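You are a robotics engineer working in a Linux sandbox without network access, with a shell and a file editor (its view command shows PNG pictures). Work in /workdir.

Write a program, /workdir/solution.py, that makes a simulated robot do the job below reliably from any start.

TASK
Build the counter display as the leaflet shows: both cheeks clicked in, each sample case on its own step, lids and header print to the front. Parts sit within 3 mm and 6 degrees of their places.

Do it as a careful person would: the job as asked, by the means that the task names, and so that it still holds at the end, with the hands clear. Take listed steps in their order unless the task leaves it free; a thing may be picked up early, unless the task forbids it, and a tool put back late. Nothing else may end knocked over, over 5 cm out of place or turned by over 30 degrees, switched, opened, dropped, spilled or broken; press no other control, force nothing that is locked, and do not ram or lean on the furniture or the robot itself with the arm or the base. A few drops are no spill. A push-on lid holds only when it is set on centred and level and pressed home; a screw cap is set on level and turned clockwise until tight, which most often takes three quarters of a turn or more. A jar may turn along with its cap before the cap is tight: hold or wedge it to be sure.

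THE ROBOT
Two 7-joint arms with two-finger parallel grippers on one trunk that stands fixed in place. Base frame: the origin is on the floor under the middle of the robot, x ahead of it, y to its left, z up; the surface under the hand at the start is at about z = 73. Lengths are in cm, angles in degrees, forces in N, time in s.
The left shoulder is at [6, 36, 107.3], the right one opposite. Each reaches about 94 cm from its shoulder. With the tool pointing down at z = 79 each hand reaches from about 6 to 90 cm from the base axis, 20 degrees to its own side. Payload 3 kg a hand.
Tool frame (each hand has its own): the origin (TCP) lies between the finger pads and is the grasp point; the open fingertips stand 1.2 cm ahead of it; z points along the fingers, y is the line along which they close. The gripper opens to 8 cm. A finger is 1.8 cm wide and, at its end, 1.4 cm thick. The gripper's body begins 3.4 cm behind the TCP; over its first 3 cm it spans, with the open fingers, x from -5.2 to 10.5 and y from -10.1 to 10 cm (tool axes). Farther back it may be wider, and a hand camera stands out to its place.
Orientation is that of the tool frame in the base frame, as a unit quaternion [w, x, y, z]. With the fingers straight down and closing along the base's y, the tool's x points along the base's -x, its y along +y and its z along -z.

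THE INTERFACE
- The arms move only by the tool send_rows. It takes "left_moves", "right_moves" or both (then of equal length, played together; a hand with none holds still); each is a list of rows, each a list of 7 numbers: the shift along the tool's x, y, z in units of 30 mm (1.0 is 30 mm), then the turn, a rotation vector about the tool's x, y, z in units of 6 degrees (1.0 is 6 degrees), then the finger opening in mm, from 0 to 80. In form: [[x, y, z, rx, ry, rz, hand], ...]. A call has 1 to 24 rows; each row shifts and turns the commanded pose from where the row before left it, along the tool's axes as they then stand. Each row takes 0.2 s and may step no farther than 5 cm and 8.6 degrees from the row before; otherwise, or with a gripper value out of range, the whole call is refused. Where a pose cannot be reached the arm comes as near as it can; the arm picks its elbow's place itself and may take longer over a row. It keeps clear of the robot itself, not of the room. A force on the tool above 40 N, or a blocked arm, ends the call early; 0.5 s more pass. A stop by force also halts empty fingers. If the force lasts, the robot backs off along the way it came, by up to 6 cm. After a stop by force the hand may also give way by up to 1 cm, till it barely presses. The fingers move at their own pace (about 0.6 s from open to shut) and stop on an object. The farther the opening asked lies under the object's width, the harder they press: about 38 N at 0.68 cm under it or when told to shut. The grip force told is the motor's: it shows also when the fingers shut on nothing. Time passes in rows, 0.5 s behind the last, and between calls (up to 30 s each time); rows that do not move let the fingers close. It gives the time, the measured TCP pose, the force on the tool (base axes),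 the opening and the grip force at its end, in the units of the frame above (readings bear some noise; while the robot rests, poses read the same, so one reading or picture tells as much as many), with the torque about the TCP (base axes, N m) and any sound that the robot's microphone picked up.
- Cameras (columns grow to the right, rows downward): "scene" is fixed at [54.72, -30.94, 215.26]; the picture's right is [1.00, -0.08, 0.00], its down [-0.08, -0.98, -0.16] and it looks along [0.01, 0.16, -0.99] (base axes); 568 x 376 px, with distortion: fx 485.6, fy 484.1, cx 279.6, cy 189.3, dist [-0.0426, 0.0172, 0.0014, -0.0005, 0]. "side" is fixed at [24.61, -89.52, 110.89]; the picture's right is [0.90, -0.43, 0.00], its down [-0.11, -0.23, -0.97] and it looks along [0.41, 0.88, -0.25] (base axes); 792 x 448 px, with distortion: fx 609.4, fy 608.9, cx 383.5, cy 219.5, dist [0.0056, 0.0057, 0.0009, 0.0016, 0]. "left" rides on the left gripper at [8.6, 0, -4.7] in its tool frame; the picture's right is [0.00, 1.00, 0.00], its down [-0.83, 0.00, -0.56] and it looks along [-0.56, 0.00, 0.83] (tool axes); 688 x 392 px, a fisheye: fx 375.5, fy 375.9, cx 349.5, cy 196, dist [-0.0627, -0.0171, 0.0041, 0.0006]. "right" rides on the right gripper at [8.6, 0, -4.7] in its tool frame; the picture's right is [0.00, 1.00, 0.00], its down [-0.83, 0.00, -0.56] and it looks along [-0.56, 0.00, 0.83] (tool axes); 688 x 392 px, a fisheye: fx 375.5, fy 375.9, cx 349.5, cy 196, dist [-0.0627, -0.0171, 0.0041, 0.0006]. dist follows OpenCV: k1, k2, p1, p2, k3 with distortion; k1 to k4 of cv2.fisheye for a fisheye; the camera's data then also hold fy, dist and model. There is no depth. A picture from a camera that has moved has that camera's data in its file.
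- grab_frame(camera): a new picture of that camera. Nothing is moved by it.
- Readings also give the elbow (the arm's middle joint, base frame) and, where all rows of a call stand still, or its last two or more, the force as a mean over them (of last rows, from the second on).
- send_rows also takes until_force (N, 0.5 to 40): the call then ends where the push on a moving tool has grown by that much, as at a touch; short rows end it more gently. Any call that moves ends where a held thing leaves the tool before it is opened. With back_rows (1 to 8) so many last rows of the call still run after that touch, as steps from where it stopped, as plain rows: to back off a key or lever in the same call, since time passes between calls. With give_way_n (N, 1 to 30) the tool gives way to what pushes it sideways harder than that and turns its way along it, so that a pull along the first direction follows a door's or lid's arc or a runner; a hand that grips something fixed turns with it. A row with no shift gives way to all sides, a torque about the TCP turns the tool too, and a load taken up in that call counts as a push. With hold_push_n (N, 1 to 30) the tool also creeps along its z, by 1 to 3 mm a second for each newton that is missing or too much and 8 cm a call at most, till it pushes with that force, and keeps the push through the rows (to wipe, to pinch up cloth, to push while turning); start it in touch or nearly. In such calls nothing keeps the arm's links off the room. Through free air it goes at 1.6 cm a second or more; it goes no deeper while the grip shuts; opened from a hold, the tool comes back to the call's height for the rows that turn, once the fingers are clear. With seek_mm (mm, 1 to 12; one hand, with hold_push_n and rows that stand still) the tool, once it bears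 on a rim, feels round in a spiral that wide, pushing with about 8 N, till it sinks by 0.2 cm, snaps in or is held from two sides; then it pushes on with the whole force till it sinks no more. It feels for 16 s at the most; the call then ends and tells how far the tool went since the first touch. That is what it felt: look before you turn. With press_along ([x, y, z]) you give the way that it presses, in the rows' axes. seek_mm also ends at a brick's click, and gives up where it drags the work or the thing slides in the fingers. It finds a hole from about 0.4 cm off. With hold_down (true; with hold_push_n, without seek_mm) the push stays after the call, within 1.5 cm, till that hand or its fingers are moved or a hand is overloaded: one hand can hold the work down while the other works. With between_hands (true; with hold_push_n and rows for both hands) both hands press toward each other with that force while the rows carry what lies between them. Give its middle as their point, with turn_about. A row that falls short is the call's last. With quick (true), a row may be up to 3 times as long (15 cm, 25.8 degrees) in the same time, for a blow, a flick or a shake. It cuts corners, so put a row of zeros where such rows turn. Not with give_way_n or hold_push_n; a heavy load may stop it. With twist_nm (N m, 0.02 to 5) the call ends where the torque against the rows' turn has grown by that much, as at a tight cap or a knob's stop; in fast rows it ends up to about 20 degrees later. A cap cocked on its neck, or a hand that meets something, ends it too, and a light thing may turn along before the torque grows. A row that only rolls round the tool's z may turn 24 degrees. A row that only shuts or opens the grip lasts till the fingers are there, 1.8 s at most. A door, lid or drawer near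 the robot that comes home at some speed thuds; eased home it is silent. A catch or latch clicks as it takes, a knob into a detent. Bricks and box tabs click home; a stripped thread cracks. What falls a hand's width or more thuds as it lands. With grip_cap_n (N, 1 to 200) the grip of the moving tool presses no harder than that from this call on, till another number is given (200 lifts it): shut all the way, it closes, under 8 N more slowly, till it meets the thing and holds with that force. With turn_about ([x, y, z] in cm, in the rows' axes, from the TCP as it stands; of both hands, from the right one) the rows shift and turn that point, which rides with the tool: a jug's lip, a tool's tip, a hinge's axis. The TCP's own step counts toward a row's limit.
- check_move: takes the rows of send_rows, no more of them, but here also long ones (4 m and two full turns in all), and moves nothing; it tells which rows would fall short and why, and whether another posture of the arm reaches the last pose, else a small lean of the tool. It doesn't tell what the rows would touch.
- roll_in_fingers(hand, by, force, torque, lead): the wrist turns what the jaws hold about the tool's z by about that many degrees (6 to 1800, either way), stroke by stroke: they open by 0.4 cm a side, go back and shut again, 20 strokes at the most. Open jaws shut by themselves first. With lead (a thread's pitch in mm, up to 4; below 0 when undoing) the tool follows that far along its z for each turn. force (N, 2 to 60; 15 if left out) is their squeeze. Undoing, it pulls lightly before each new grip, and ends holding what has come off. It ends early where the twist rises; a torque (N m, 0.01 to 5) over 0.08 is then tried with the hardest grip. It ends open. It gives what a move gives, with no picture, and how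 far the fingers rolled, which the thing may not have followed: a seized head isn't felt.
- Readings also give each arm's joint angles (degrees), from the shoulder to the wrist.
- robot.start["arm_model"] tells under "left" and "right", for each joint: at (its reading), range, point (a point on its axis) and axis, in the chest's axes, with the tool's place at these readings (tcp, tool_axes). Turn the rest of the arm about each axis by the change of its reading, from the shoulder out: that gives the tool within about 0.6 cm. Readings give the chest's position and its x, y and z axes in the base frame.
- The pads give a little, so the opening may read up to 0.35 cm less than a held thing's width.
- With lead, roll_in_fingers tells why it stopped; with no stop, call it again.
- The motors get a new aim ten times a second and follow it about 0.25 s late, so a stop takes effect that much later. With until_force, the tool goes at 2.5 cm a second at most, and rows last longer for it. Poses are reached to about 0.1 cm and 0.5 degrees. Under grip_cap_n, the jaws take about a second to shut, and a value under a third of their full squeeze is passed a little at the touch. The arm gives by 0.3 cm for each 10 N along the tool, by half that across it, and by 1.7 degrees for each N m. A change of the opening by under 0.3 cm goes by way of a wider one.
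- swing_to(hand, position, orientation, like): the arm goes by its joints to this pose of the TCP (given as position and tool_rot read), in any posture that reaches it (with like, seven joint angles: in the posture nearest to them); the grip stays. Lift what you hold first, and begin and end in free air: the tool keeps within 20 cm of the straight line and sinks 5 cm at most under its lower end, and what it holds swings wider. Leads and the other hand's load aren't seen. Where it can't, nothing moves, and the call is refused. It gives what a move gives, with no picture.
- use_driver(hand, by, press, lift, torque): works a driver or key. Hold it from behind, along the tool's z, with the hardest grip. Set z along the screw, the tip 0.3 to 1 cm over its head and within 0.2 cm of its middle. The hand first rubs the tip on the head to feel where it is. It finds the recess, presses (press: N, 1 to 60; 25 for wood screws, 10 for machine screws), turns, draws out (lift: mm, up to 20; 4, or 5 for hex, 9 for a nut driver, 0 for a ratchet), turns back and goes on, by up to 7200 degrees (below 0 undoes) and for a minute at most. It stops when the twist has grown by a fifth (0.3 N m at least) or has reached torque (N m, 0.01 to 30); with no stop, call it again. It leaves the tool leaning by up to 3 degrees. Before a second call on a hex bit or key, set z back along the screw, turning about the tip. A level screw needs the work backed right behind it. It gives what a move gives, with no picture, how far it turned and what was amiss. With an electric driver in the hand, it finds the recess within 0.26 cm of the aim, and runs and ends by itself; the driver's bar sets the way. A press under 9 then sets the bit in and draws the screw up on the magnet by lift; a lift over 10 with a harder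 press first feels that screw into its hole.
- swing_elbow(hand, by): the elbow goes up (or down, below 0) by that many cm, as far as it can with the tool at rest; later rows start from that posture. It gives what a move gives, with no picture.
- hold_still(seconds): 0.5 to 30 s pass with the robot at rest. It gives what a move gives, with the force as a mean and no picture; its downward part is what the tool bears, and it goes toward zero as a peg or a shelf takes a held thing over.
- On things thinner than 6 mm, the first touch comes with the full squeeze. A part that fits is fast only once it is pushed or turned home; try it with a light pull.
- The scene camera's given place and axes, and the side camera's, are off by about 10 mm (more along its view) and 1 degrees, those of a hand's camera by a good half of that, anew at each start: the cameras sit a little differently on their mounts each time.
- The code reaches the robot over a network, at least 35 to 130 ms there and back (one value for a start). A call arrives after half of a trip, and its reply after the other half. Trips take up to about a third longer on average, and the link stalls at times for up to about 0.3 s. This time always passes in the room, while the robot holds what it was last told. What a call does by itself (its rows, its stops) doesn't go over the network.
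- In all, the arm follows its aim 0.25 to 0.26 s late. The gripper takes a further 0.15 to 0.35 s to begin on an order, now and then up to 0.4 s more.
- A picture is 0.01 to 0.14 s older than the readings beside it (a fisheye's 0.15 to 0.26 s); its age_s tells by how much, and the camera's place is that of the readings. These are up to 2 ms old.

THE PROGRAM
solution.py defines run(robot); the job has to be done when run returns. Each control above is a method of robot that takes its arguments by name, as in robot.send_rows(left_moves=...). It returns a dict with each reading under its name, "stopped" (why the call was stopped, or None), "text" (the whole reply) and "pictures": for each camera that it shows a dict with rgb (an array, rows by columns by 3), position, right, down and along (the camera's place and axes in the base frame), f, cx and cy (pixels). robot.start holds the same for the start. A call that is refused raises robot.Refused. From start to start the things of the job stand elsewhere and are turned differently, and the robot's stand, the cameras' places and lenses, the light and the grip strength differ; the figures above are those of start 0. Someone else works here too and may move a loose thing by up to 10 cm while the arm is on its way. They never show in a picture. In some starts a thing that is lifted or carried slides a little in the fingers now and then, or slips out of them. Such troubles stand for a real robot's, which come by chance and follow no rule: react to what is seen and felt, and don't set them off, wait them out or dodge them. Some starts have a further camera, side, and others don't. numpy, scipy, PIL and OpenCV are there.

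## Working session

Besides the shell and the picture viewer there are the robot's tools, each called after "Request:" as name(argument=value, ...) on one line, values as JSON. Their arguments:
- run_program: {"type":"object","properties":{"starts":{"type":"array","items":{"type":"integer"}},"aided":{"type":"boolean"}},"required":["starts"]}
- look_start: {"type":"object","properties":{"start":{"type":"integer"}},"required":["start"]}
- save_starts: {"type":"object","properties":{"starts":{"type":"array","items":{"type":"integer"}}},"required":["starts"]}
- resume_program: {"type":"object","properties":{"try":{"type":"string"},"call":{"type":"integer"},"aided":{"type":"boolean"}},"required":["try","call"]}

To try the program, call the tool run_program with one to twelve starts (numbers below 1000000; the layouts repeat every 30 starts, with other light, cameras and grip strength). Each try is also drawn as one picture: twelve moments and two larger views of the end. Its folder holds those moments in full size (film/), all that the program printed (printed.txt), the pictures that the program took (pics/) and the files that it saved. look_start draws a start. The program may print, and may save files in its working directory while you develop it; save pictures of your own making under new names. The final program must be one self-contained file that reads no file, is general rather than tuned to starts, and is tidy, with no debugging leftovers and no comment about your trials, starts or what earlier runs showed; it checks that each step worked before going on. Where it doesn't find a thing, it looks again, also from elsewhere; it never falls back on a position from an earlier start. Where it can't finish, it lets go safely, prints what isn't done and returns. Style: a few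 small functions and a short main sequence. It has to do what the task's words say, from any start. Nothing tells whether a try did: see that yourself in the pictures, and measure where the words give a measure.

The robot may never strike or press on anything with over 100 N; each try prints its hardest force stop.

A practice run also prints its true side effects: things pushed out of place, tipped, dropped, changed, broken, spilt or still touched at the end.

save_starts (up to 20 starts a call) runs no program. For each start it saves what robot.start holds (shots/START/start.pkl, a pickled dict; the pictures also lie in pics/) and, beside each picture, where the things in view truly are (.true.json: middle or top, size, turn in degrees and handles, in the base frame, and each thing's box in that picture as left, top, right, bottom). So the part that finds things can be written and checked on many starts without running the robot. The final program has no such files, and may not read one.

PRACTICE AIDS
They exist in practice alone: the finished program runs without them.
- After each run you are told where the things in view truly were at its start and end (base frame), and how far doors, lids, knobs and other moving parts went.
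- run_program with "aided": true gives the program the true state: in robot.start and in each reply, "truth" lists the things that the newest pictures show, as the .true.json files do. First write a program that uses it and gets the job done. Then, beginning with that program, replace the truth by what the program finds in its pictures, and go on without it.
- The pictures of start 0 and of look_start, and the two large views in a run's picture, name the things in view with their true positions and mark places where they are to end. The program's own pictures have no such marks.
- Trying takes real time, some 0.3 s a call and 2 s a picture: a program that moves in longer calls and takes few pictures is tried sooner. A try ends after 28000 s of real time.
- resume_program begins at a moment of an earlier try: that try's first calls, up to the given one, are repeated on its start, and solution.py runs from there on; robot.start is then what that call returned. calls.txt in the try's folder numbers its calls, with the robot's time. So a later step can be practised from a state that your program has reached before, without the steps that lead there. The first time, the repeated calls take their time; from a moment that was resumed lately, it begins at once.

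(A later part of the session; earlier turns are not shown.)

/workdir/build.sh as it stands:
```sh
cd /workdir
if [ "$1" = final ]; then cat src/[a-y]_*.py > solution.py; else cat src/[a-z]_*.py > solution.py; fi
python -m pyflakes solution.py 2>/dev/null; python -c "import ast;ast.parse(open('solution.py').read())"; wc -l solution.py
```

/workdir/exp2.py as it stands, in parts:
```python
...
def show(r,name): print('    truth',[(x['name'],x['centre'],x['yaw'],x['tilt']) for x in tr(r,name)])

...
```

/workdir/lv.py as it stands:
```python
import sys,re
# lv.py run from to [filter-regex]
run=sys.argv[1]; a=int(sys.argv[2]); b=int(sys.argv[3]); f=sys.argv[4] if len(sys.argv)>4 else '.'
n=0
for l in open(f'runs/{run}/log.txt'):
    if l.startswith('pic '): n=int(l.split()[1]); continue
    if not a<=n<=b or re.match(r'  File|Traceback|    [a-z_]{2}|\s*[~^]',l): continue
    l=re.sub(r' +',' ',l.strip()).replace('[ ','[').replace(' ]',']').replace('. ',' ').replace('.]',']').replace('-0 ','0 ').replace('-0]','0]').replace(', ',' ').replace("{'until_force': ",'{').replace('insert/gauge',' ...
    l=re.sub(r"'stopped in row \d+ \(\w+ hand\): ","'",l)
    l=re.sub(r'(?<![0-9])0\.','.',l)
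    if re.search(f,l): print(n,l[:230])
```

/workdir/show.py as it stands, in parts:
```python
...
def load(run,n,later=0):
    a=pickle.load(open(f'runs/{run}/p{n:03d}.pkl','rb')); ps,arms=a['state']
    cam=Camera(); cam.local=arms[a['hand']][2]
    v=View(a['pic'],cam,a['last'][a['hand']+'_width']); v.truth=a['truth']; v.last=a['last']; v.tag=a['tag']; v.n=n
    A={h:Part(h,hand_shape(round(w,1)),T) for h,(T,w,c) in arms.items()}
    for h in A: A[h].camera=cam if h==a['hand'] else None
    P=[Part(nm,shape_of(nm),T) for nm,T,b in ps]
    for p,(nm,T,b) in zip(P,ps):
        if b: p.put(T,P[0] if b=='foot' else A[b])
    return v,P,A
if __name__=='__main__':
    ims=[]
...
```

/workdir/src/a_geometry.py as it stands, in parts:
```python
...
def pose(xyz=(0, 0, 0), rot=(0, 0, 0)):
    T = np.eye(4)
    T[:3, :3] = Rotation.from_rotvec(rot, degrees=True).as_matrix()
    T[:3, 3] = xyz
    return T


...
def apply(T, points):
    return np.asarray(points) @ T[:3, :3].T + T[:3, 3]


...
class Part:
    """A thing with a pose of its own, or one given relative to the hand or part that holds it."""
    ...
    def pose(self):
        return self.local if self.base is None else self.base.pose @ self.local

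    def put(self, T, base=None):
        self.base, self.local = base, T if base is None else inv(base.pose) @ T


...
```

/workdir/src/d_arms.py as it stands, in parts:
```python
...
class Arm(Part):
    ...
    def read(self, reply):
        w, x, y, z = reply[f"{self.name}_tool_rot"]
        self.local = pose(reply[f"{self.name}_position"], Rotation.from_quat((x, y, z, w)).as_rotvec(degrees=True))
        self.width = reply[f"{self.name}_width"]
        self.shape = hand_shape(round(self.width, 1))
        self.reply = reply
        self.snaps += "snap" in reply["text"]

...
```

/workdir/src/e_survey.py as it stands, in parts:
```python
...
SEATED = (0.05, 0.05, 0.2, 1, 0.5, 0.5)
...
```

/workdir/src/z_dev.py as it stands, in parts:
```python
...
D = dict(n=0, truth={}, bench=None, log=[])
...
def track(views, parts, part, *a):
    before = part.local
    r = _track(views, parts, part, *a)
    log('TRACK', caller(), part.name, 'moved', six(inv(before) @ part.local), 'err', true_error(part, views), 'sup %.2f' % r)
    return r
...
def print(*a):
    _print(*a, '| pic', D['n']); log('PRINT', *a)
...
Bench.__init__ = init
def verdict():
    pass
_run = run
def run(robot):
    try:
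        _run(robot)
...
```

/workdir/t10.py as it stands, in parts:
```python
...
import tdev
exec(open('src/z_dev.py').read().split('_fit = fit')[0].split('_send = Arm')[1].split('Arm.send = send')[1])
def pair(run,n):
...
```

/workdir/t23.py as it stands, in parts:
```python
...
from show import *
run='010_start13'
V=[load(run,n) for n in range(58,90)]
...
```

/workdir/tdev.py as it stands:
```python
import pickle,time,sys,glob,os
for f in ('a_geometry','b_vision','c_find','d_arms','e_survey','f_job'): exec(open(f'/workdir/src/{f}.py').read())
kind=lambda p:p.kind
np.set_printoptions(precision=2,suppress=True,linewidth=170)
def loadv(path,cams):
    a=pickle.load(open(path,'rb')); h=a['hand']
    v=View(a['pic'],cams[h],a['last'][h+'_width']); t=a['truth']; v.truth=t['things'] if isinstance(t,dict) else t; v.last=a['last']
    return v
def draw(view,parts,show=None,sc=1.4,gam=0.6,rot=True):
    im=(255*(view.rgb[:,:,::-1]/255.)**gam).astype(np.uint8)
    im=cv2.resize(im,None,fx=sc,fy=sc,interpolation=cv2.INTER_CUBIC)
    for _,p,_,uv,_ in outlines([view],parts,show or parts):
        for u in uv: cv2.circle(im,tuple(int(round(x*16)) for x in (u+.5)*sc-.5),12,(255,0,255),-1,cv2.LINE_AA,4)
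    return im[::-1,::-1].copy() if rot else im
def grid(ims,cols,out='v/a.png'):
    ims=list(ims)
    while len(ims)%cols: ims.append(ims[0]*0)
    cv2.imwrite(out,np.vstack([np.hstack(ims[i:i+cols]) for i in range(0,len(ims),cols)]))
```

```bash
cd /workdir; python - <<'E'
s=open('src/z_dev.py').read()
s=s.replace("""def verdict():
    pass
""","""def verdict():
    r = D['bench'].arms[1].robot.grab_frame(camera='scene'); t = r.get('truth') or []
    t = t['things'] if isinstance(t, dict) else t
    pickle.dump(t, open('end.pkl', 'wb'))
""")
open('src/z_dev.py','w').write(s)
E
cat > vd.py <<'E'
# verdict from the truth at the end of aided runs
import pickle,glob,sys,os,numpy as np,re
for run in sorted(sum((glob.glob('runs/'+g) for g in sys.argv[1:]),[]),key=lambda r:[int(x) for x in re.findall(r'\d+',r)]):
    T={}
    ts=[t for f in sorted(glob.glob(run+'/p[0-9]*.pkl'))[-6:] for t in pickle.load(open(f,'rb'))['truth'] if 'lip' not in t['name']]
    end=pickle.load(open(run+'/end.pkl','rb')) if os.path.exists(run+'/end.pkl') else []
    for t in ts+end: T[t['name']]=t
    f=T['stepped display foot']; c0=np.array(f['centre'])-(0,0,4.9); yaw=np.radians((f['yaw']+45)%90-45)
    lips=np.array([t['centre'] for t in end if 'lip' in t['name'] and abs(t['centre'][1]-c0[1])<1.5]).reshape(-1,3)
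    if len(lips)>3:
        P=np.vstack([lips,f['centre']]); k=np.polyfit(P[:,0]-c0[0],P[:,1],1); yaw=np.clip(k[0],yaw-.009,yaw+.009); c0[1]=np.mean(P[:,1]-yaw*(P[:,0]-c0[0]))
    R=np.array([[np.cos(yaw),np.sin(yaw),0],[-np.sin(yaw),np.cos(yaw),0],[0,0,1]]); out=[]
    want={f'{c} sample case':(4*i-8,0,5.8+2*i) for i,c in enumerate('black red yellow green blue'.split())}
    want.update({'header card':(10,0,17.4),'left cheek':(0,6.8,8.4),'right cheek':(0,-6.8,8.4)})
    for k,w in want.items():
        if k not in T: out.append(k[:3]+'?'); continue
        e=R@(T[k]['centre']-c0)-w; dy=(T[k]['yaw']-f['yaw']+180)%360-180
        if 'case' in k or abs(e).max()>.25: out.append(f"{k[:3]} {e[0]:.2f},{e[1]:.2f}"+(f" z{e[2]:.1f}" if abs(e[2])>.15 else '')+(f" YAW{dy:.0f}" if abs(dy)>3 and 'cheek' not in k else '')+(f" TILT{T[k]['tilt']}" if T[k]['tilt']>2 else '')+('!!' if np.linalg.norm(e)>.28 else ''))
    print(os.path.basename(run),f"foot {f['centre'][:2]} {f['yaw']:.0f} lips {len(lips)} dz {np.abs((lips[:,2]-74.2-3.7+.1)%2-.1).max() if len(lips) else 0:.1f} |",'  '.join(out))
E
sh build.sh; python - <<'E'
exec(open('/workdir/show.py').read().split("if __name__")[0])
import re
# phantom test: support of a part that is not yet in its place
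for run in ('010_start13','010_start5'):
    out=[]
    for n in range(30,90):
        if not os.path.exists(f'runs/{run}/p{n:03d}.pkl'): break
        v,P,A=load(run,n)
        held=[p for p in P if p.base in A.values()]
        if 'gauge' in v.tag and held and held[0].base.camera is None and held[0].kind in('lip','header'):
            p=held[0]; x=apply(inv(P[0].pose),p.pose[:3,3])[0]; i=round((x+10)/4)
            g=Part('lip',p.shape); g.put(P[0].pose@pose((4*i-10,0,min(9.8,1.8+2*i))),P[0])
            out.append(round(track([v],P+[g]+list(A.values()),g,SEATED,(0,0,2,4,0,0),(1,1,.1,1,1,1)),2))
    print(run,out)
E
```

```text
1220 solution.py
010_start13 [0.3, 0.58, 0.47, 0.52, 0.11, 0.49]
010_start5 [0.37, 0.52, 0.49, 0.52, 0.17]
```

Request:
run_program(starts=[2,3,7,11,12,14], aided=true)

```text
start 2: the program ran to its end; ended at 1039 s after 657 calls; force stops 0; side effects: none; picture: runs/011_start2/film.png
truly, at the start (base frame, cm): display lip middle [48.3, 33.0, 76.1], turned -90.0 degrees; display lip middle [52.9, 33.0, 76.1], turned -90.0 degrees; display lip middle [57.5, 33.0, 76.1], turned -90.0 degrees; display lip middle [62.1, 33.0, 76.1], turned -90.0 degrees; display lip middle [66.7, 33.0, 76.1], turned -90.0 degrees; black sample case middle [60.5, -22.5, 78.2], turned -88.0 degrees; red sample case middle [72.7, -22.8, 78.2], turned -92.0 degrees; yellow sample case middle [54.4, -22.2, 78.2], turned -88.0 degrees; green sample case middle [66.6, -22.4, 78.2], turned -92.0 degrees; blue sample case middle [46.9, -20.9, 78.2], turned -53.0 degrees; header card middle [72.1, 33.0, 81.8], turned -90.0 degrees; left cheek middle [61.8, 19.8, 82.0], turned -90.0 degrees; right cheek middle [61.8, -8.8, 82.0], turned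 -90.0 degrees; stepped display foot middle [62.8, 5.5, 79.1], turned -90.0 degrees; display kit board middle [60.8, 5.5, 74.8], turned -90.0 degrees; leaflet middle [92.3, -2.0, 86.3], turned -82.0 degrees
truly, at the end (base frame, cm): display lip middle [68.7, 5.5, 85.9], turned -90.0 degrees; display lip middle [64.6, 5.5, 83.9], turned -91.0 degrees; display lip middle [60.6, 5.5, 81.9], turned -90.0 degrees; display lip middle [56.6, 5.6, 79.9], turned -90.0 degrees; display lip middle [52.7, 5.6, 77.9], turned -90.0 degrees; black sample case middle [54.7, 5.4, 80.0], turned -90.0 degrees; red sample case middle [58.7, 5.4, 82.0], turned -90.0 degrees; yellow sample case middle [62.7, 5.4, 84.0], turned -90.0 degrees; green sample case middle [66.6, 5.5, 86.0], turned -90.0 degrees; blue sample case middle [70.6, 5.2, 88.0], turned -90.0 degrees; header card middle [72.6, 5.4, 91.6], turned -90.0 degrees; left cheek middle [62.8, 12.3, 82.6], turned -91.0 degrees; right cheek middle [62.7, -1.3, 82.6], turned -90.0 degrees
the left cheek does not go in | pic 25
the fingers missed the clear lip | pic 37
the fingers missed the clear lip | pic 43
the fingers missed the clear lip | pic 49
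the blue case is not to be seen in its place | pic 110
t 1034.3 pics 120 cpu 142 | pic 120

start 3: the program ran to its end; ended at 638 s after 442 calls; force stops 0; side effects: none; picture: runs/011_start3/film.png
truly, at the start (base frame, cm): display lip middle [53.3, 18.0, 76.1], turned -90.0 degrees; display lip middle [57.9, 18.0, 76.1], turned -90.0 degrees; display lip middle [62.5, 18.0, 76.1], turned -90.0 degrees; display lip middle [67.1, 18.0, 76.1], turned -90.0 degrees; display lip middle [71.7, 18.0, 76.1], turned -90.0 degrees; black sample case middle [65.5, -37.5, 78.2], turned -88.0 degrees; red sample case middle [77.7, -37.9, 78.2], turned -92.0 degrees; yellow sample case middle [59.4, -37.2, 78.2], turned -88.0 degrees; green sample case middle [71.6, -37.4, 78.2], turned -92.0 degrees; blue sample case middle [53.3, -37.9, 78.2], turned -88.0 degrees; header card middle [77.1, 18.0, 81.8], turned -90.0 degrees; left cheek middle [66.8, 4.8, 82.0], turned -90.0 degrees; right cheek middle [66.8, -23.8, 82.0], turned -90.0 degrees; stepped display foot middle [67.8, -9.5, 79.1], turned -90.0 degrees; display kit board middle [65.8, -9.5, 74.8], turned -90.0 degrees
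truly, at the end (base frame, cm): display lip middle [53.3, 18.0, 76.1], turned -90.0 degrees; display lip middle [57.9, 18.0, 76.1], turned -90.0 degrees; display lip middle [62.5, 18.0, 76.1], turned -90.0 degrees; display lip middle [67.1, 18.0, 76.1], turned -90.0 degrees; display lip middle [71.7, 18.0, 76.1], turned -90.0 degrees; black sample case middle [65.5, -37.5, 78.2], turned -88.0 degrees; red sample case middle [77.7, -37.9, 78.2], turned -92.0 degrees; yellow sample case middle [59.4, -37.2, 78.2], turned -88.0 degrees; green sample case middle [71.6, -37.4, 78.2], turned -92.0 degrees; blue sample case middle [53.3, -37.9, 78.2], turned -88.0 degrees; header card middle [77.5, 14.5, 81.8], turned -90.0 degrees; left cheek middle [68.1, 0.6, 82.6], turned -89.0 degrees; right cheek middle [68.4, -13.0, 82.6], turned -89.0 degrees; reject base with a missing corner middle [37.0, 61.0, 86.1], turned 98.0 degrees; ribbed case lid middle [22.0, 64.0, 86.4], turned -7.0 degrees; card case middle [22.0, 64.0, 86.1], turned -7.0 degrees
the right cheek slipped out of the right hand | pic 24
the foot is no longer where it was | pic 30
no hand can take the clear lip to its place | pic 36
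the left hand finds no place to look from | pic 36
the left hand finds no place to look from | pic 36
no hand can take the clear lip to its place | pic 41
the left hand finds no place to look from | pic 41
the left hand finds no place to look from | pic 41
no hand can take the clear lip to its place | pic 46
the left hand finds no place to look from | pic 46
the left hand finds no place to look from | pic 46
no hand can take the clear lip to its place | pic 51
the left hand finds no place to look from | pic 51
the left hand finds no place to look from | pic 51
no hand can take the clear lip to its place | pic 56
the left hand finds no place to look from | pic 56
the left hand finds no place to look from | pic 56
no hand can take the clear lip to its place | pic 61
the left hand finds no place to look from | pic 61
the left hand finds no place to look from | pic 61
no hand can take the clear lip to its place | pic 66
Stopped: the clear lip could not be put in.  Not in place: clear lip, clear lip, clear lip, clear lip, clear lip, black case, red case, yellow case, green case, blue case, header | pic 66
t 637.6 pics 66 cpu 111 | pic 66

start 7: the program ran to its end; ended at 917 s after 563 calls; force stops 0; side effects: none; picture: runs/011_start7/film.png
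truly, at the start (base frame, cm): display lip middle [58.3, 18.0, 76.1], turned -90.0 degrees; display lip middle [62.9, 18.0, 76.1], turned -90.0 degrees; display lip middle [67.5, 18.0, 76.1], turned -90.0 degrees; display lip middle [72.1, 18.0, 76.1], turned -90.0 degrees; display lip middle [76.7, 18.0, 76.1], turned -90.0 degrees; black sample case middle [70.5, -37.5, 78.2], turned -88.0 degrees; red sample case middle [82.7, -37.8, 78.2], turned -92.0 degrees; yellow sample case middle [65.3, -38.8, 78.2], turned 95.0 degrees; green sample case middle [76.6, -37.4, 78.2], turned -92.0 degrees; blue sample case middle [57.7, -36.3, 78.2], turned -76.0 degrees; header card middle [82.1, 18.0, 81.8], turned -90.0 degrees; left cheek middle [71.8, 4.8, 82.0], turned -90.0 degrees; right cheek middle [71.8, -23.8, 82.0], turned -90.0 degrees; stepped display foot middle [72.8, -9.5, 79.1], turned -90.0 degrees; display kit board middle [70.8, -9.5, 74.8], turned -90.0 degrees
truly, at the end (base frame, cm): display lip middle [78.2, -9.5, 85.9], turned -90.0 degrees; display lip middle [74.2, -9.5, 83.9], turned -90.0 degrees; display lip middle [70.2, -9.4, 81.9], turned -90.0 degrees; display lip middle [66.2, -9.4, 79.9], turned -90.0 degrees; display lip middle [62.2, -9.4, 77.9], turned -90.0 degrees; black sample case middle [64.2, -9.4, 80.0], turned -90.0 degrees; red sample case middle [68.1, -9.5, 82.0], turned -91.0 degrees; yellow sample case middle [69.0, -23.8, 79.3], turned -177.0 degrees; green sample case middle [76.6, -37.4, 78.2], turned -92.0 degrees; blue sample case middle [57.7, -36.3, 78.2], turned -75.0 degrees; header card middle [82.2, 10.4, 81.8], turned -90.0 degrees; left cheek middle [72.3, -2.7, 82.6], turned -90.0 degrees; right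 cheek middle [72.2, -16.3, 82.6], turned -90.0 degrees; reject base with a missing corner middle [42.0, 61.0, 86.1], turned 98.0 degrees; ribbed case lid middle [27.0, 64.0, 86.4], turned -7.0 degrees; card case middle [27.0, 64.0, 86.1], turned -7.0 degrees
the fingers missed the clear lip | pic 32
the yellow case slipped out of the right hand | pic 74
the yellow case is no longer where it was | pic 81
the yellow case is no longer where it was | pic 88
the yellow case is no longer where it was | pic 95
the yellow case is no longer where it was | pic 102
the yellow case is no longer where it was | pic 109
the yellow case is no longer where it was | pic 116
Stopped: the yellow case could not be put in.  Not in place: yellow case, green case, blue case, header | pic 116
t 911.7 pics 116 cpu 119 | pic 116

start 11: the program ran to its end; ended at 1000 s after 640 calls; force stops 0; side effects: none; picture: runs/011_start11/film.png
truly, at the start (base frame, cm): display lip middle [48.3, 28.0, 76.1], turned -90.0 degrees; display lip middle [52.9, 28.0, 76.1], turned -90.0 degrees; display lip middle [57.5, 28.0, 76.1], turned -90.0 degrees; display lip middle [62.1, 28.0, 76.1], turned -90.0 degrees; display lip middle [66.7, 28.0, 76.1], turned -90.0 degrees; black sample case middle [60.5, -27.5, 78.2], turned -88.0 degrees; red sample case middle [72.7, -27.8, 78.2], turned -92.0 degrees; yellow sample case middle [54.4, -27.2, 78.2], turned -88.0 degrees; green sample case middle [66.6, -27.4, 78.2], turned -92.0 degrees; blue sample case middle [48.3, -27.9, 78.2], turned -88.0 degrees; header card middle [72.1, 28.0, 81.8], turned -90.0 degrees; left cheek middle [61.8, 14.8, 82.0], turned -90.0 degrees; right cheek middle [61.8, -13.8, 82.0], turned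 -90.0 degrees; stepped display foot middle [62.8, 0.5, 79.1], turned -90.0 degrees; display kit board middle [60.8, 0.5, 74.8], turned -90.0 degrees
truly, at the end (base frame, cm): display lip middle [56.7, 0.7, 79.9], turned -90.0 degrees; display lip middle [60.7, 0.6, 81.9], turned -90.0 degrees; display lip middle [64.6, 0.6, 83.9], turned -90.0 degrees; display lip middle [68.7, 0.5, 85.9], turned -90.0 degrees; display lip middle [52.6, 0.7, 77.9], turned -90.0 degrees; black sample case middle [54.7, 0.9, 80.0], turned -91.0 degrees; red sample case middle [58.6, 0.5, 82.0], turned -90.0 degrees; yellow sample case middle [62.7, 0.4, 84.0], turned -90.0 degrees; green sample case middle [66.7, 0.6, 86.0], turned -91.0 degrees; blue sample case middle [70.7, 0.6, 88.0], turned -90.0 degrees; header card middle [72.0, 18.9, 81.8], turned -90.0 degrees; left cheek middle [62.7, 7.4, 82.6], turned -90.0 degrees; right cheek middle [62.7, -6.2, 82.6], turned -90.0 degrees; reject base with a missing corner middle [32.0, 71.0, 86.1], turned 98.0 degrees
the fingers missed the clear lip | pic 37
the fingers missed the clear lip | pic 48
the fingers missed the clear lip | pic 59
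the fingers missed the clear lip | pic 70
the green case is not to be seen in its place | pic 102
the left hand does not reach far enough | pic 113
the left hand does not reach far enough | pic 114
the left hand does not reach far enough | pic 115
the left hand does not reach far enough | pic 116
the left hand does not reach far enough | pic 117
the left hand does not reach far enough | pic 118
the left hand does not reach far enough | pic 119
Stopped: the header could not be put in.  Not in place: header | pic 119
t 999.4 pics 119 cpu 139 | pic 119

start 12: the program ran to its end; ended at 585 s after 380 calls; force stops 0; side effects: none; picture: runs/011_start12/film.png
truly, at the start (base frame, cm): display lip middle [53.3, 18.0, 76.1], turned -90.0 degrees; display lip middle [57.9, 18.0, 76.1], turned -90.0 degrees; display lip middle [62.5, 18.0, 76.1], turned -90.0 degrees; display lip middle [67.1, 18.0, 76.1], turned -90.0 degrees; display lip middle [71.7, 18.0, 76.1], turned -90.0 degrees; black sample case middle [65.5, -37.5, 78.2], turned -88.0 degrees; red sample case middle [77.7, -37.8, 78.2], turned -92.0 degrees; yellow sample case middle [59.4, -37.2, 78.2], turned -88.0 degrees; green sample case middle [71.6, -37.4, 78.2], turned -92.0 degrees; blue sample case middle [53.3, -37.9, 78.2], turned -88.0 degrees; header card middle [77.1, 18.0, 81.8], turned -90.0 degrees; left cheek middle [66.8, 4.8, 82.0], turned -90.0 degrees; right cheek middle [66.8, -23.8, 82.0], turned -90.0 degrees; stepped display foot middle [67.8, -9.5, 79.1], turned -90.0 degrees; display kit board middle [65.8, -9.5, 74.8], turned -90.0 degrees
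truly, at the end (base frame, cm): display lip middle [61.7, -9.2, 79.9], turned -91.0 degrees; display lip middle [69.7, -9.3, 83.9], turned -91.0 degrees; display lip middle [65.7, -9.2, 81.9], turned -91.0 degrees; display lip middle [67.0, 18.1, 76.1], turned -90.0 degrees; display lip middle [57.7, -9.1, 77.9], turned -91.0 degrees; black sample case middle [65.5, -37.5, 78.2], turned -88.0 degrees; red sample case middle [77.7, -37.8, 78.2], turned -92.0 degrees; yellow sample case middle [59.4, -37.2, 78.2], turned -88.0 degrees; green sample case middle [71.6, -37.4, 78.2], turned -92.0 degrees; blue sample case middle [53.3, -37.9, 78.2], turned -88.0 degrees; header card middle [77.3, 10.3, 81.8], turned -89.0 degrees; left cheek middle [67.8, -2.5, 82.6], turned -91.0 degrees; right cheek middle [67.6, -16.1, 82.6], turned -91.0 degrees; reject base with a missing corner middle [37.0, 61.0, 86.1], turned 98.0 degrees; ribbed case lid middle [22.0, 64.0, 86.4], turned -7.0 degrees; card case middle [22.0, 64.0, 86.1], turned -7.0 degrees
the fingers missed the clear lip | pic 37
the fingers missed the clear lip | pic 58
the left hand does not reach far enough | pic 64
the left hand does not reach far enough | pic 65
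the left hand does not reach far enough | pic 66
the left hand does not reach far enough | pic 67
the left hand does not reach far enough | pic 68
the left hand does not reach far enough | pic 69
Stopped: the clear lip could not be put in.  Not in place: clear lip, black case, red case, yellow case, green case, blue case, header | pic 69
t 584.1 pics 69 cpu 83 | pic 69

start 14: the program ran to its end; ended at 703 s after 469 calls; force stops 0; side effects: none; picture: runs/011_start14/film.png
truly, at the start (base frame, cm): display lip middle [38.3, 18.0, 76.1], turned -90.0 degrees; display lip middle [42.9, 18.0, 76.1], turned -90.0 degrees; display lip middle [47.5, 18.0, 76.1], turned -90.0 degrees; display lip middle [52.1, 18.0, 76.1], turned -90.0 degrees; display lip middle [56.7, 18.0, 76.1], turned -90.0 degrees; black sample case middle [50.5, -37.5, 78.2], turned -88.0 degrees; red sample case middle [62.7, -37.8, 78.2], turned -92.0 degrees; yellow sample case middle [44.4, -37.2, 78.2], turned -88.0 degrees; green sample case middle [56.6, -37.4, 78.2], turned -92.0 degrees; blue sample case middle [38.3, -37.9, 78.2], turned -88.0 degrees; header card middle [62.1, 18.0, 81.8], turned -90.0 degrees; left cheek middle [51.8, 4.8, 82.0], turned -90.0 degrees; right cheek middle [51.8, -23.8, 82.0], turned -90.0 degrees; stepped display foot middle [52.8, -9.5, 79.1], turned -90.0 degrees; display kit board middle [50.8, -9.5, 74.8], turned -90.0 degrees
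truly, at the end (base frame, cm): display lip middle [58.6, -9.4, 85.9], turned -89.0 degrees; display lip middle [54.6, -9.3, 83.9], turned -89.0 degrees; display lip middle [50.5, -9.5, 81.9], turned -90.0 degrees; display lip middle [46.5, -9.5, 79.9], turned -89.0 degrees; display lip middle [42.6, -9.4, 77.9], turned -90.0 degrees; black sample case middle [44.7, -9.4, 80.0], turned -90.0 degrees; red sample case middle [48.6, -9.4, 82.0], turned -90.0 degrees; yellow sample case middle [52.6, -9.3, 84.0], turned -89.0 degrees; green sample case middle [56.5, -9.4, 86.0], turned -89.0 degrees; blue sample case middle [60.5, -9.2, 88.0], turned -88.0 degrees; header card middle [62.5, -9.3, 91.6], turned -90.0 degrees; left cheek middle [52.5, -2.6, 82.6], turned -90.0 degrees; right cheek middle [52.6, -16.2, 82.6], turned -90.0 degrees; reject base with a missing corner middle [22.0, 61.0, 86.1], turned 98.0 degrees; open cardboard box middle [53.2, 80.7, 93.0], turned 0.0 degrees
t 700.3 pics 85 cpu 107 | pic 85
```

```bash
cd /workdir; python vd.py '011*'; f(){ python lv.py $1 $2 $3 '^(r|l) |PRINT|GRIP|TRACK|FOUND' | sed -E 's/ e \[[^]]*\]//; s/\] \[[^]]*\] w/] w/' | cut -c1-${4:-150}; }; declare -f f > f.sh; for s in 2 7 11 12; do f 011_start$s 0 200 | grep -B1 "missed" | grep pick; done; echo; f 011_start3 22 31
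```

```text
011_start2 foot [62.7, 5.5] -90 lips 5 dz 0.0 | bla 0.00,-0.18  red 0.00,-0.15  yel 0.00,-0.12  gre -0.10,0.01  blu -0.10,-0.26
011_start3 foot [68.3, -6.2] -89 lips 0 dz 0.0 | bla 4.65,-31.25 z-1.8!!  red 12.85,-31.86 z-3.8!!  yel -9.44,-30.84 z-5.8!!  gre -1.25,-31.25 z-7.8!!  blu -23.55,-31.43 z-9.8!!  hea -0.44,20.54 z-9.8!!
011_start7 foot [72.2, -9.5] -90 lips 5 dz 0.0 | bla -0.00,-0.00  red -0.10,-0.07  yel -3.09,-14.36 z-4.7 YAW-87!!  gre 0.62,-27.90 z-7.8!!  blu -22.29,-26.95 z-9.8 YAW15!!  hea -0.16,19.94 z-9.8!!
011_start11 foot [62.7, 0.6] -90 lips 5 dz 0.0 | bla -0.00,0.23  red -0.10,-0.14  yel 0.00,-0.20  gre -0.00,0.03  blu -0.00,0.07  hea -0.87,18.38 z-9.8!!
011_start12 foot [67.7, -9.3] -91 lips 4 dz 0.0 | bla 6.26,-28.26 z-1.8!!  red 14.47,-28.36 z-3.8!!  yel -7.84,-28.06 z-5.8!!  gre 0.36,-28.06 z-7.8!!  blu -21.93,-28.86 z-9.8!!  hea -0.72,19.73 z-9.8!!
011_start14 foot [52.6, -9.4] -90 lips 5 dz 0.0 | bla 0.10,0.05  red 0.00,0.03  yel 0.00,0.11  gre -0.10,-0.01  blu -0.10,0.17
37 l pick 4 [66.7 35.33 76.53] F [2.3 -2.1 -.2] w 1.78 t 293.3
43 l pick 4 [66.63 35.46 76.58] F [1.4 .2 .9] w 1.76 t 345.6
49 l pick 4 [66.7 35.45 76.57] F [-.8 -.4 -.1] w 1.78 t 394.0
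32 l pick 4 [76.64 20.49 76.58] F [.1 -.6 .5] w 1.76 t 239.1
37 l pick 4 [62.09 30.32 76.59] F [.5 .4 .2] w 1.79 t 287.0
48 l pick 4 [57.54 28.09 76.4] F [-2.4 -.4 .7] w 1.78 t 380.3
59 l pick 4 [52.79 27.89 76.75] F [.5 -.6 .2] w .0 t 470.9
70 l pick 4 [48.21 27.81 76.63] F [.7 .8 .2] w .0 t 564.6
37 l pick 4 [67.06 20.47 76.49] F [2.3 -1.0 1.3] w 1.79 t 287.8
58 l pick 4 [53.37 18.09 76.8] F [-.6 .0 .8] w .0 t 469.8

23 TRACK inspect foot moved [.01 -.05 0 0 0 -.12] err [.01 -.03 0 -.22 0] sup .96
23 TRACK inspect left cheek moved [0 -.01 -.04 .01 -.1 .11] err [.05 -.04 -.04 -.12 0] sup .86
23 GRIP right cheek right [0 .3 8.19] tips 6.80 lean 15 cpu .0
23 r pick 12 [66.53 -23.95 86.89] F [-.9 -.7 .0] w 3.05 t 144.8
24 TRACK pick right cheek moved [.15 .01 0 0 0 -.19] err [.07 .15 -.01 -.23 0] sup .81
24 r pick 1 [66.58 -23.88 86.4] F [-1.0 .1 .4] w 3.05 t 146.9
24 r pick 9 {4} [66.52 -23.9 82.39] F [.6 1.0 -.5] w 3.05 t 149.3
24 r pick 4 [66.54 -23.94 82.4] F [.0 -.9 .3] w .8 t 151.1
24 r insert 3 [66.45 -23.96 84.36] F [.1 -.5 -2.3] w .8 t 152.3
24 r insert 1 [66.38 -23.97 87.36] F [.8 -.6 .8] w .75 t 153.1
24 r insert 2 [67.44 -17.81 87.66] F [-.3 -.6 .2] w .01 t 154.6 ['the held thing left the tool']
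24 PRINT the right cheek slipped out of the right hand
24 l look_again 4 [45.13 41.91 110.02] F [.1 -.2 .3] w 3.31 t 156.0
24 l look_again 3 [45.07 41.9 115.1] F [-.1 .2 -.2] w 3.31 t 157.2
24 r look_again 4 [67.45 -17.82 87.65] F [.3 .5 .1] w 3.31 t 159.1
24 r look_again 3 [67.43 -17.88 92.7] F [.4 .0 .0] w 3.31 t 160.3
24 r look_again 10 [44.97 -41.79 110.01] F [.3 .2 .3] w 3.31 t 163.0
24 l look_again 16 [56.05 -17.64 99.31] F [.1 .7 .5] w 7.99 t 166.8
25 l look_again 16 [44.97 41.88 109.94] F [-.6 -.7 -.6] w 7.99 t 171.8
25 r look_again 11 [56.07 -1.39 99.45] F [-.4 -.4 -.4] w 8.02 t 175.3
26 TRACK look_again foot moved [.01 .09 0 0 0 .19] err [.02 .06 0 -.03 0] sup .84
26 l look_again/inspect 15 [49.84 8.21 86.02] F [-.7 .8 -.4] w 7.99 t 181.9
28 TRACK look_again/inspect foot moved [.02 .01 0 0 0 -.06] err [.04 .08 0 -.09 0] sup .80
28 TRACK look_again/inspect right cheek moved [0 .55 -.69 4.05 -.06 .07] err [.33 .87 -.11 2.98 18] sup .69
28 GRIP right cheek right [0 .3 8.19] tips 6.80 lean 15 cpu .0
28 r pick 6 [66.75 -16.34 86.61] F [.3 -.1 .6] w 2.96 t 188.6
28 r pick 1 [67 -16.44 86.25] F [-.3 -.1 -1.0] w 2.96 t 190.1
28 r pick 8 {4} [66.95 -16.47 82.42] F [-.2 -1.0 1.6] w 2.96 t 192.3
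28 r pick 4 [66.97 -16.34 82.37] F [-.6 -.2 1.1] w .8 t 194.1
28 r insert 3 [66.91 -16.41 84.27] F [.3 .2 -1.6] w .8 t 195.3
28 r insert 4 [66.95 -16.47 97.81] F [-.1 -.1 -2.7] w .8 t 196.7
28 r insert 1 [66.96 -17.68 97.8] F [.3 .4 -2.3] w .8 t 197.7
28 r insert 3 [66.99 -17.74 87.77] F [1.2 .0 -1.6] w .8 t 198.8
28 l gauge 5 [55.12 -2.28 96.87] F [-.1 1.3 .1] w 7.99 t 200.5
30 TRACK gauge foot moved [.61 1.14 0 0 0 1.16] err [.06 -2.08 0 .07 0] sup .51
30 PRINT the foot is no longer where it was
30 r look_again 10 [45.03 -41.96 109.94] F [.2 .7 -2.4] w .8 t 206.7
30 l look_again 14 [47.28 -23.81 95.87] F [.4 -.5 -.1] w 7.99 t 210.3
31 TRACK look_again foot moved [-.15 2 0 0 0 .31] err [-.13 -.09 0 .39 0] sup .97
31 r insert 3 [45 -41.96 112.06] F [.7 -.6 -2.4] w .8 t 213.4
31 l insert 17 [44.91 42.06 109.84] F [-.6 -.5 .1] w 7.99 t 217.5
31 r insert 11 [67.62 -14.67 87.57] F [-.3 .6 -1.3] w .8 t 220.3
31 l gauge 12 [55.43 .26 96.63] F [.4 .1 .7] w 7.99 t 223.6
```

```bash
cd /workdir; . ./f.sh; f 011_start11 58 66 | grep -v "look_again [0-9]" | head -30; echo; f 011_start11 111 114 200 | head -20; echo; f 011_start12 63 65 200 | head; echo; f 011_start7 74 74 | tail -14 | head -9; for s in 2 3 7 11 12 14; do f 011_start$s 0 200 | grep -E "l pick 4 \[" | awk '{print $7,$(NF-2)}' | tr '\n' ';'; echo; done
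```

```text
58 TRACK inspect foot moved [.02 0 0 0 0 .07] err [.05 -.08 0 -.21 0] sup .79
58 TRACK inspect clear lip moved [.01 0 .09 -.1 -.04 0] err [.06 -.08 .09 -.21 0] sup .85
58 GRIP clear lip left [0 0 2.45] tips 1.25 lean 0 cpu .0
58 l pick 1 [60.73 .52 88.08] F [-.1 .4 -.4] w 2.19 t 461.5
58 l pick 8 [52.48 27.96 88.09] F [-.3 .0 .1] w 2.19 t 463.7
58 l pick 2 [52.82 27.93 80.62] F [-.6 -.6 .9] w 2.19 t 464.7
59 TRACK pick clear lip moved [.05 0 0 0 .02 -.06] err [-4.65 -.1 0 .07 0] sup .36
59 l pick 1 [52.93 27.93 80.1] F [.2 .8 .0] w 2.19 t 467.1
59 l pick 7 {4} [52.85 27.85 76.76] F [.4 .1 .5] w 2.19 t 469.1
59 l pick 4 [52.79 27.89 76.75] F [.5 -.6 .2] w .0 t 470.9
59 PRINT the fingers missed the clear lip
61 TRACK look_again foot moved [.02 .05 0 0 0 .11] err [.08 -.04 0 -.1 0] sup .95
61 r look_again/locate 14 [44.81 -41.98 110.02] F [-.2 .4 -.2] w 8.0 t 496.3
61 l look_again/locate 5 [54.49 29.18 99.56] F [.4 .5 -.4] w 8.01 t 497.9
62 l look_again/locate 12 [50.69 28.88 96.99] F [.7 -.7 .6] w 8.01 t 502.2
63 l look_again/locate 5 [66.58 28.78 96.87] F [-.1 .0 .2] w 8.01 t 505.0
64 FOUND [('clear lip' .79)]
64 GRIP clear lip left [0 0 2.45] tips 1.25 lean 0 cpu .1
64 l pick 5 [57.46 27.85 82.12] F [-.1 .2 .0] w 2.15 t 512.2
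64 l pick 1 [57.65 27.96 80.55] F [.2 -.7 1.3] w 2.15 t 513.0
65 TRACK pick clear lip moved [-.02 .02 0 0 0 -.11] err [.03 -.02 .01 .17 0] sup .84
65 l pick 1 [57.55 27.99 80.06] F [.0 .0 .2] w 2.15 t 515.3
65 l pick 7 {4} [57.58 28.02 76.67] F [.5 -.2 .1] w 2.15 t 517.3
65 l pick 4 [57.57 28.02 76.68] F [-1.0 -.5 .1] w .29 t 519.3
65 l insert 3 [57.55 28.05 78.75] F [.3 -.6 .4] w .29 t 520.5
65 l insert 4 [57.35 28.08 93.75] F [-.3 1.5 -.4] w .29 t 522.1
65 l insert 8 [64.75 .4 93.78] F [-.7 .2 -.5] w .29 t 524.3
65 l insert 1 [64.54 .57 92.49] F [.2 1.1 1.1] w .29 t 525.1
65 r gauge 10 [50.88 -10.81 107.46] F [-.2 -.4 -.3] w 8.0 t 528.5

111 TRACK inspect foot moved [.02 .01 0 0 0 .19] err [.07 -.07 0 -.11 0] sup .77
111 TRACK inspect blue case moved [.02 .07 0 0 0 -.08] err [.09 -.02 0 -.18 0] sup .67
111 r read_face 12 [44.91 -41.8 110.03] F [.0 -.1 -.8] w 7.98 t 915.0
111 l read_face 8 [65.82 21.12 100.22] F [-.3 -.7 -.4] w 7.99 t 917.2
112 TRACK read_face header moved [.03 -.54 0 0 .12 .33] err [.15 .06 0 .16 0] sup .86
112 GRIP header left [0 0 12.6] tips 11.40 lean 0 cpu .1
112 l pick 13 [72.36 20.25 91.73] F [-.6 .6 -1.0] w 2.95 t 922.7
113 TRACK pick header moved [-.13 .01 0 0 .04 -.27] err [.03 .06 0 -.1 0] sup .78
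113 l pick 1 [72.24 20.34 91.19] F [.0 .0 .0] w 2.95 t 925.1
113 l pick 9 {4} [72.47 20.54 86.77] F [.5 .2 .1] w 2.95 t 927.5
113 l pick 4 [72.45 20.52 86.78] F [.7 -.2 .1] w .29 t 929.2
113 l insert 3 [72.41 20.53 88.75] F [-.2 .7 -1.4] w .29 t 930.5
113 l insert 5 [72.25 20.56 108.4] F [.4 -.3 -1.1] w .29 t 932.2
113 l insert 5 [72.67 6.87 108.48] F [-.2 -.3 -.4] w .29 t 933.8 ['left hand out of reach approached as far as the arm can: row 4 (row 4: joint 1 at its end (1 is at the shoulder); short by 2.5 c
113 l insert 2 [72.67 6.74 108.47] F [-.4 .6 -.6] w .29 t 934.5 ['left hand out of reach approached as far as the arm can: row 1 (row 1: joint 1 at its end (1 is at the shoulder); short by 3.0 cm a
113 PRINT the left hand does not reach far enough
113 r look_again 14 [51.1 8.76 99.37] F [.3 .4 .4] w 7.98 t 938.7
114 TRACK look_again foot moved [.02 .03 0 0 0 0] err [.09 -.04 0 -.11 0] sup .84
114 l insert 3 [72.67 7.07 109.02] F [.0 .3 -.7] w .29 t 942.1 ['left hand out of reach approached as far as the arm can: row 2 (row 2: joint 1 at its end (1 is at the shoulder); short by .7
114 l insert 3 [72.65 7.07 109.18] F [-.8 .6 -1.1] w .29 t 942.9 ['left hand out of reach approached as far as the arm can: row 1 (row 1: joint 1 at its end (1 is at the shoulder); short

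63 FOUND [('clear lip' .78)]
63 GRIP clear lip left [0 1.25 2.59] tips 1.25 lean 10 cpu .1
63 l pick 5 [67.28 19.18 88.37] F [-.4 .9 .2] w 2.22 t 512.1
63 l pick 2 [67.14 19.38 80.71] F [-.7 -.6 .3] w 2.22 t 513.1
64 TRACK pick clear lip moved [-.05 0 0 0 -.03 -.23] err [0 -.01 0 -.18 0] sup .79
64 l pick 1 [67.17 19.23 80.21] F [.3 1.0 .4] w 2.22 t 515.5
64 l pick 7 {4} [67.04 19.15 76.77] F [.2 .3 -.1] w 2.22 t 517.5
64 l pick 4 [67.09 19.19 76.9] F [-.6 1.2 3.1] w .26 t 519.3
64 l insert 3 [66.92 19.22 78.76] F [-.2 -1.1 -1.4] w .26 t 520.5
64 l insert 5 [67.05 19.29 95.24] F [-.2 .5 -1.3] w .26 t 522.3

74 TRACK pick yellow case moved [-.44 -.04 0 0 -.05 1.15] err [.16 .23 0 .82 0] sup .63
74 r pick 1 [65.44 -38.63 84.75] F [-.3 -.9 .0] w 3.33 t 614.5
74 r pick 10 {4} [65.4 -38.51 79.83] F [.1 .4 .8] w 3.33 t 617.1
74 r pick 4 [65.4 -38.53 79.82] F [.6 .4 .0] w 2.45 t 619.3
74 r insert 3 [65.46 -38.55 81.84] F [-.7 -.1 -.8] w 2.45 t 620.6
74 r insert 5 [65.42 -38.69 98.42] F [.1 -.1 .1] w 2.45 t 622.7
74 r insert 24 [69.8 -19.36 98.34] F [.5 -.1 -.2] w .02 t 626.7 ['heard: thud' 'the held thing left the tool']
74 PRINT the yellow case slipped out of the right hand
74 r look_again 4 [69.79 -19.39 98.35] F [-.4 .1 -.2] w 3.28 t 628.5
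82.26] .79;80.88] 2.17;76.53] 1.78;76.58] 1.76;76.57] 1.78;76.78] .25;76.84] .27;76.7] .25;77.1] .25;76.72] .25;86.69] .27;
82.39] .79;
82.28] .8;76.58] 1.76;76.72] .26;76.68] .26;76.89] .23;76.92] .25;
82.5] .82;76.85] .26;76.59] 1.79;76.72] .24;76.4] 1.78;76.74] .26;76.75] .0;76.68] .29;76.63] .0;76.72] .29;86.78] .29;
82.36] .8;76.69] .26;76.49] 1.79;76.67] .28;76.67] .26;76.67] .28;76.8] .0;76.9] .26;
82.38] .81;76.71] .26;76.79] .28;76.67] .25;76.72] .26;76.66] .25;86.88] .25;
```

```bash
cd /workdir; python - <<'E'
import pickle
def show(run,ns,h='left'):
    for n in ns:
        a=pickle.load(open(f'runs/{run}/p{n:03d}.pkl','rb')); l=a['last']
        print(run,n,a['tag'][:18].ljust(18),l[h+'_position'],[round(x) for x in l[h+'_joint angles']],l[h+'_elbow'])
show('011_start11',[1,14,16,20,30,37,43,48,60,80,88,100,103,104,111,112,113,114])
show('011_start12',[57,59,60,63,64,65])
show('011_start14',[80,81,82,83])
st=pickle.load(open('shots/0/start.pkl','rb'))
print([j['range'] for j in st['arm_model']['left']['joints']] if 'joints' in st['arm_model']['left'] else st['arm_model']['left'])
E
grep -m2 "out of reach" runs/011_start12/log.txt | cut -c1-420; grep -h "out of reach" runs/01[01]*/log.txt | sed -E 's/.*\(row [0-9]+: ([^;(]*).*/\1/' | sort | uniq -c | cut -c1-150
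```

```text
011_start11 1 survey_foot        [47.94, 22.08, 113.97] [12, -16, 4, 124, 4, 79, 16] [4.82, 35.64, 139.92]
011_start11 14 survey_plates      [50.69, 28.69, 96.91] [-9, -5, 24, 140, -22, 52, -60] [11.1, 33.19, 139.41]
011_start11 16 locate             [66.69, 28.63, 96.98] [-10, 21, 24, 107, -32, 62, -60] [24.91, 35.72, 133.77]
011_start11 20 insert/gauge       [62.68, 8.76, 87.76] [19, 25, 7, 119, -23, 24, 45] [25.13, 28.52, 132.18]
011_start11 30 inspect            [48.43, 11.11, 93.59] [39, -1, -4, 148, 59, 14, -81] [12.58, 31.83, 138.98]
011_start11 37 pick               [62.03, 30.36, 80.55] [23, 29, -16, 124, 16, 29, -95] [27.69, 29.47, 130.91]
011_start11 43 pick               [48.48, 27.84, 80.53] [53, 19, -35, 148, 33, 20, -103] [19.86, 25.65, 134.84]
011_start11 48 pick               [57.39, 27.76, 80.76] [36, 26, -24, 132, 23, 26, -97] [24.86, 26.75, 132.26]
011_start11 60 look_again         [50.99, -7.8, 99.48] [164, -54, -97, 103, -65, 81, 117] [33.7, 35.22, 124.93]
011_start11 80 insert/gauge       [68.79, 3.09, 94.4] [159, -72, -99, 81, -70, 85, -32] [37.21, 38.94, 116.32]
011_start11 88 read_face          [44.68, 41.95, 110.09] [69, -67, -57, 138, -50, 92, 36] [2.83, 64.09, 123.78]
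011_start11 100 insert             [44.68, 41.96, 110.09] [69, -67, -57, 138, -51, 93, 36] [2.76, 63.79, 123.67]
011_start11 103 look_again         [50.94, -7.51, 99.63] [164, -50, -100, 104, -62, 78, 116] [32.1, 35.41, 126.25]
011_start11 104 look_again         [45.06, 42.02, 109.91] [79, -79, -57, 136, -58, 104, 42] [6.83, 66.83, 117.38]
011_start11 111 inspect            [45.06, 42.0, 109.93] [78, -79, -57, 136, -58, 103, 42] [6.69, 66.81, 117.49]
011_start11 112 read_face          [65.8, 21.1, 100.24] [129, -69, -87, 103, -69, 88, 52] [30.6, 53.65, 118.96]
011_start11 113 pick               [72.36, 20.26, 91.74] [139, -79, -93, 90, -79, 87, -42] [34.94, 50.31, 112.91]
011_start11 114 look_again         [72.66, 6.74, 108.44] [164, -67, -91, 63, -69, 100, -42] [36.36, 36.09, 119.9]
011_start12 57 inspect            [69.73, -9.49, 89.81] [41, 57, -10, 56, 9, 68, -59] [30.14, 16.82, 117.53]
011_start12 59 look_again         [56.01, -17.24, 99.7] [75, 42, -37, 77, 16, 66, 74] [17.53, 12.24, 126.52]
011_start12 60 look_again         [44.97, 41.98, 109.82] [55, -50, -52, 140, -38, 78, 24] [-1.02, 56.56, 131.76]
011_start12 63 look_again/locate  [72.09, 18.75, 97.17] [158, -51, -119, 83, -60, 87, -46] [33.79, 39.63, 124.14]
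011_start12 64 pick               [67.14, 19.37, 80.71] [138, -64, -118, 105, -60, 51, -44] [33.42, 50.61, 117.64]
011_start12 65 look_again         [71.85, -0.68, 95.28] [164, -80, -93, 72, -74, 83, -36] [38.12, 36.98, 112.43]
011_start14 80 read_face          [55.55, 11.31, 99.98] [65, 7, -39, 123, 5, 52, 23] [15.01, 28.9, 137.73]
011_start14 81 pick               [62.34, 10.5, 91.65] [46, 25, -23, 111, 13, 47, -73] [22.03, 23.88, 132.88]
011_start14 82 insert/gauge       [62.51, -9.29, 106.49] [53, 35, -21, 71, 12, 76, -57] [23.08, 18.32, 128.62]
011_start14 83 insert/gauge       [62.51, -9.29, 106.49] [53, 35, -21, 71, 12, 76, -57] [23.08, 18.32, 128.62]
{'at': [17.58, -1.17, 5.02, 119.42, 0.11, 61.75, 22.57], 'range': [[-164.0, 164.0], [-99.0, 99.0], [-164.0, 164.0], [6.0, 174.0], [-164.0, 164.0], [-33.0, 179.0], [-209.0, 119.0]], 'point': [[6.0, 36.0, 0.0], [6.0, 36.0, 0.0], [5.38, 36.2, 31.59], [13.0, 33.03, 31.76], [47.84, 18.55, 20.85], [47.84, 18.55, 20.85], [55.97, 15.17, 10.15]], 'axis': [[0.0, 0.0, -1.0], [0.3021, 0.9533, 0.0], [0.0195, -0.0062, -0.9998], [0.3842, 0.9232, 0.0018], [-0.8136, 0.3377, 0.4734], [0.3834, 0.9236, 0.0], [0.0, 0.0, 1.0]], 'slides': [False, False, False, False, False, False, False], 'tcp': [55.97, 15.17, 0.15], 'tool_axes': [[-1.0, -0.0004, 0.0], [-0.0004, 1.0, 0.0], [0.0, 0.0, -1.0]]}
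    l insert 8  [71.81 -0.76 95.3 ] e [-1.96  7.36  0.   -0.   -0.08  0.13] F [0.6, 0.1, 0.0] [0.02, -0.05, -0.02] w 0.26 t 524.3 ['left hand out of reach, approached as far as the arm can: row 6 (row 6: joint 1 at its end (1 is at the shoulder); short by 0.7 cm and 0.0 degrees)']
    l insert 2  [71.85 -0.71 95.27] e [-1.92  7.41 -0.03  0.08  0.    0.13] F [1.2, -0.3, 0.8] [0.03, -0.03, 0.01] w 0.26 t 525.1 ['left hand out of reach, approached as far as the arm can: row 1 (row 1: joint 1 at its end (1 is at the shoulder); short by 3.9 cm and 0.0 degrees)']
    217 joint 1 at its end 
     24 the arm would meet the other arm
      6 the arm would meet the robot's body
```

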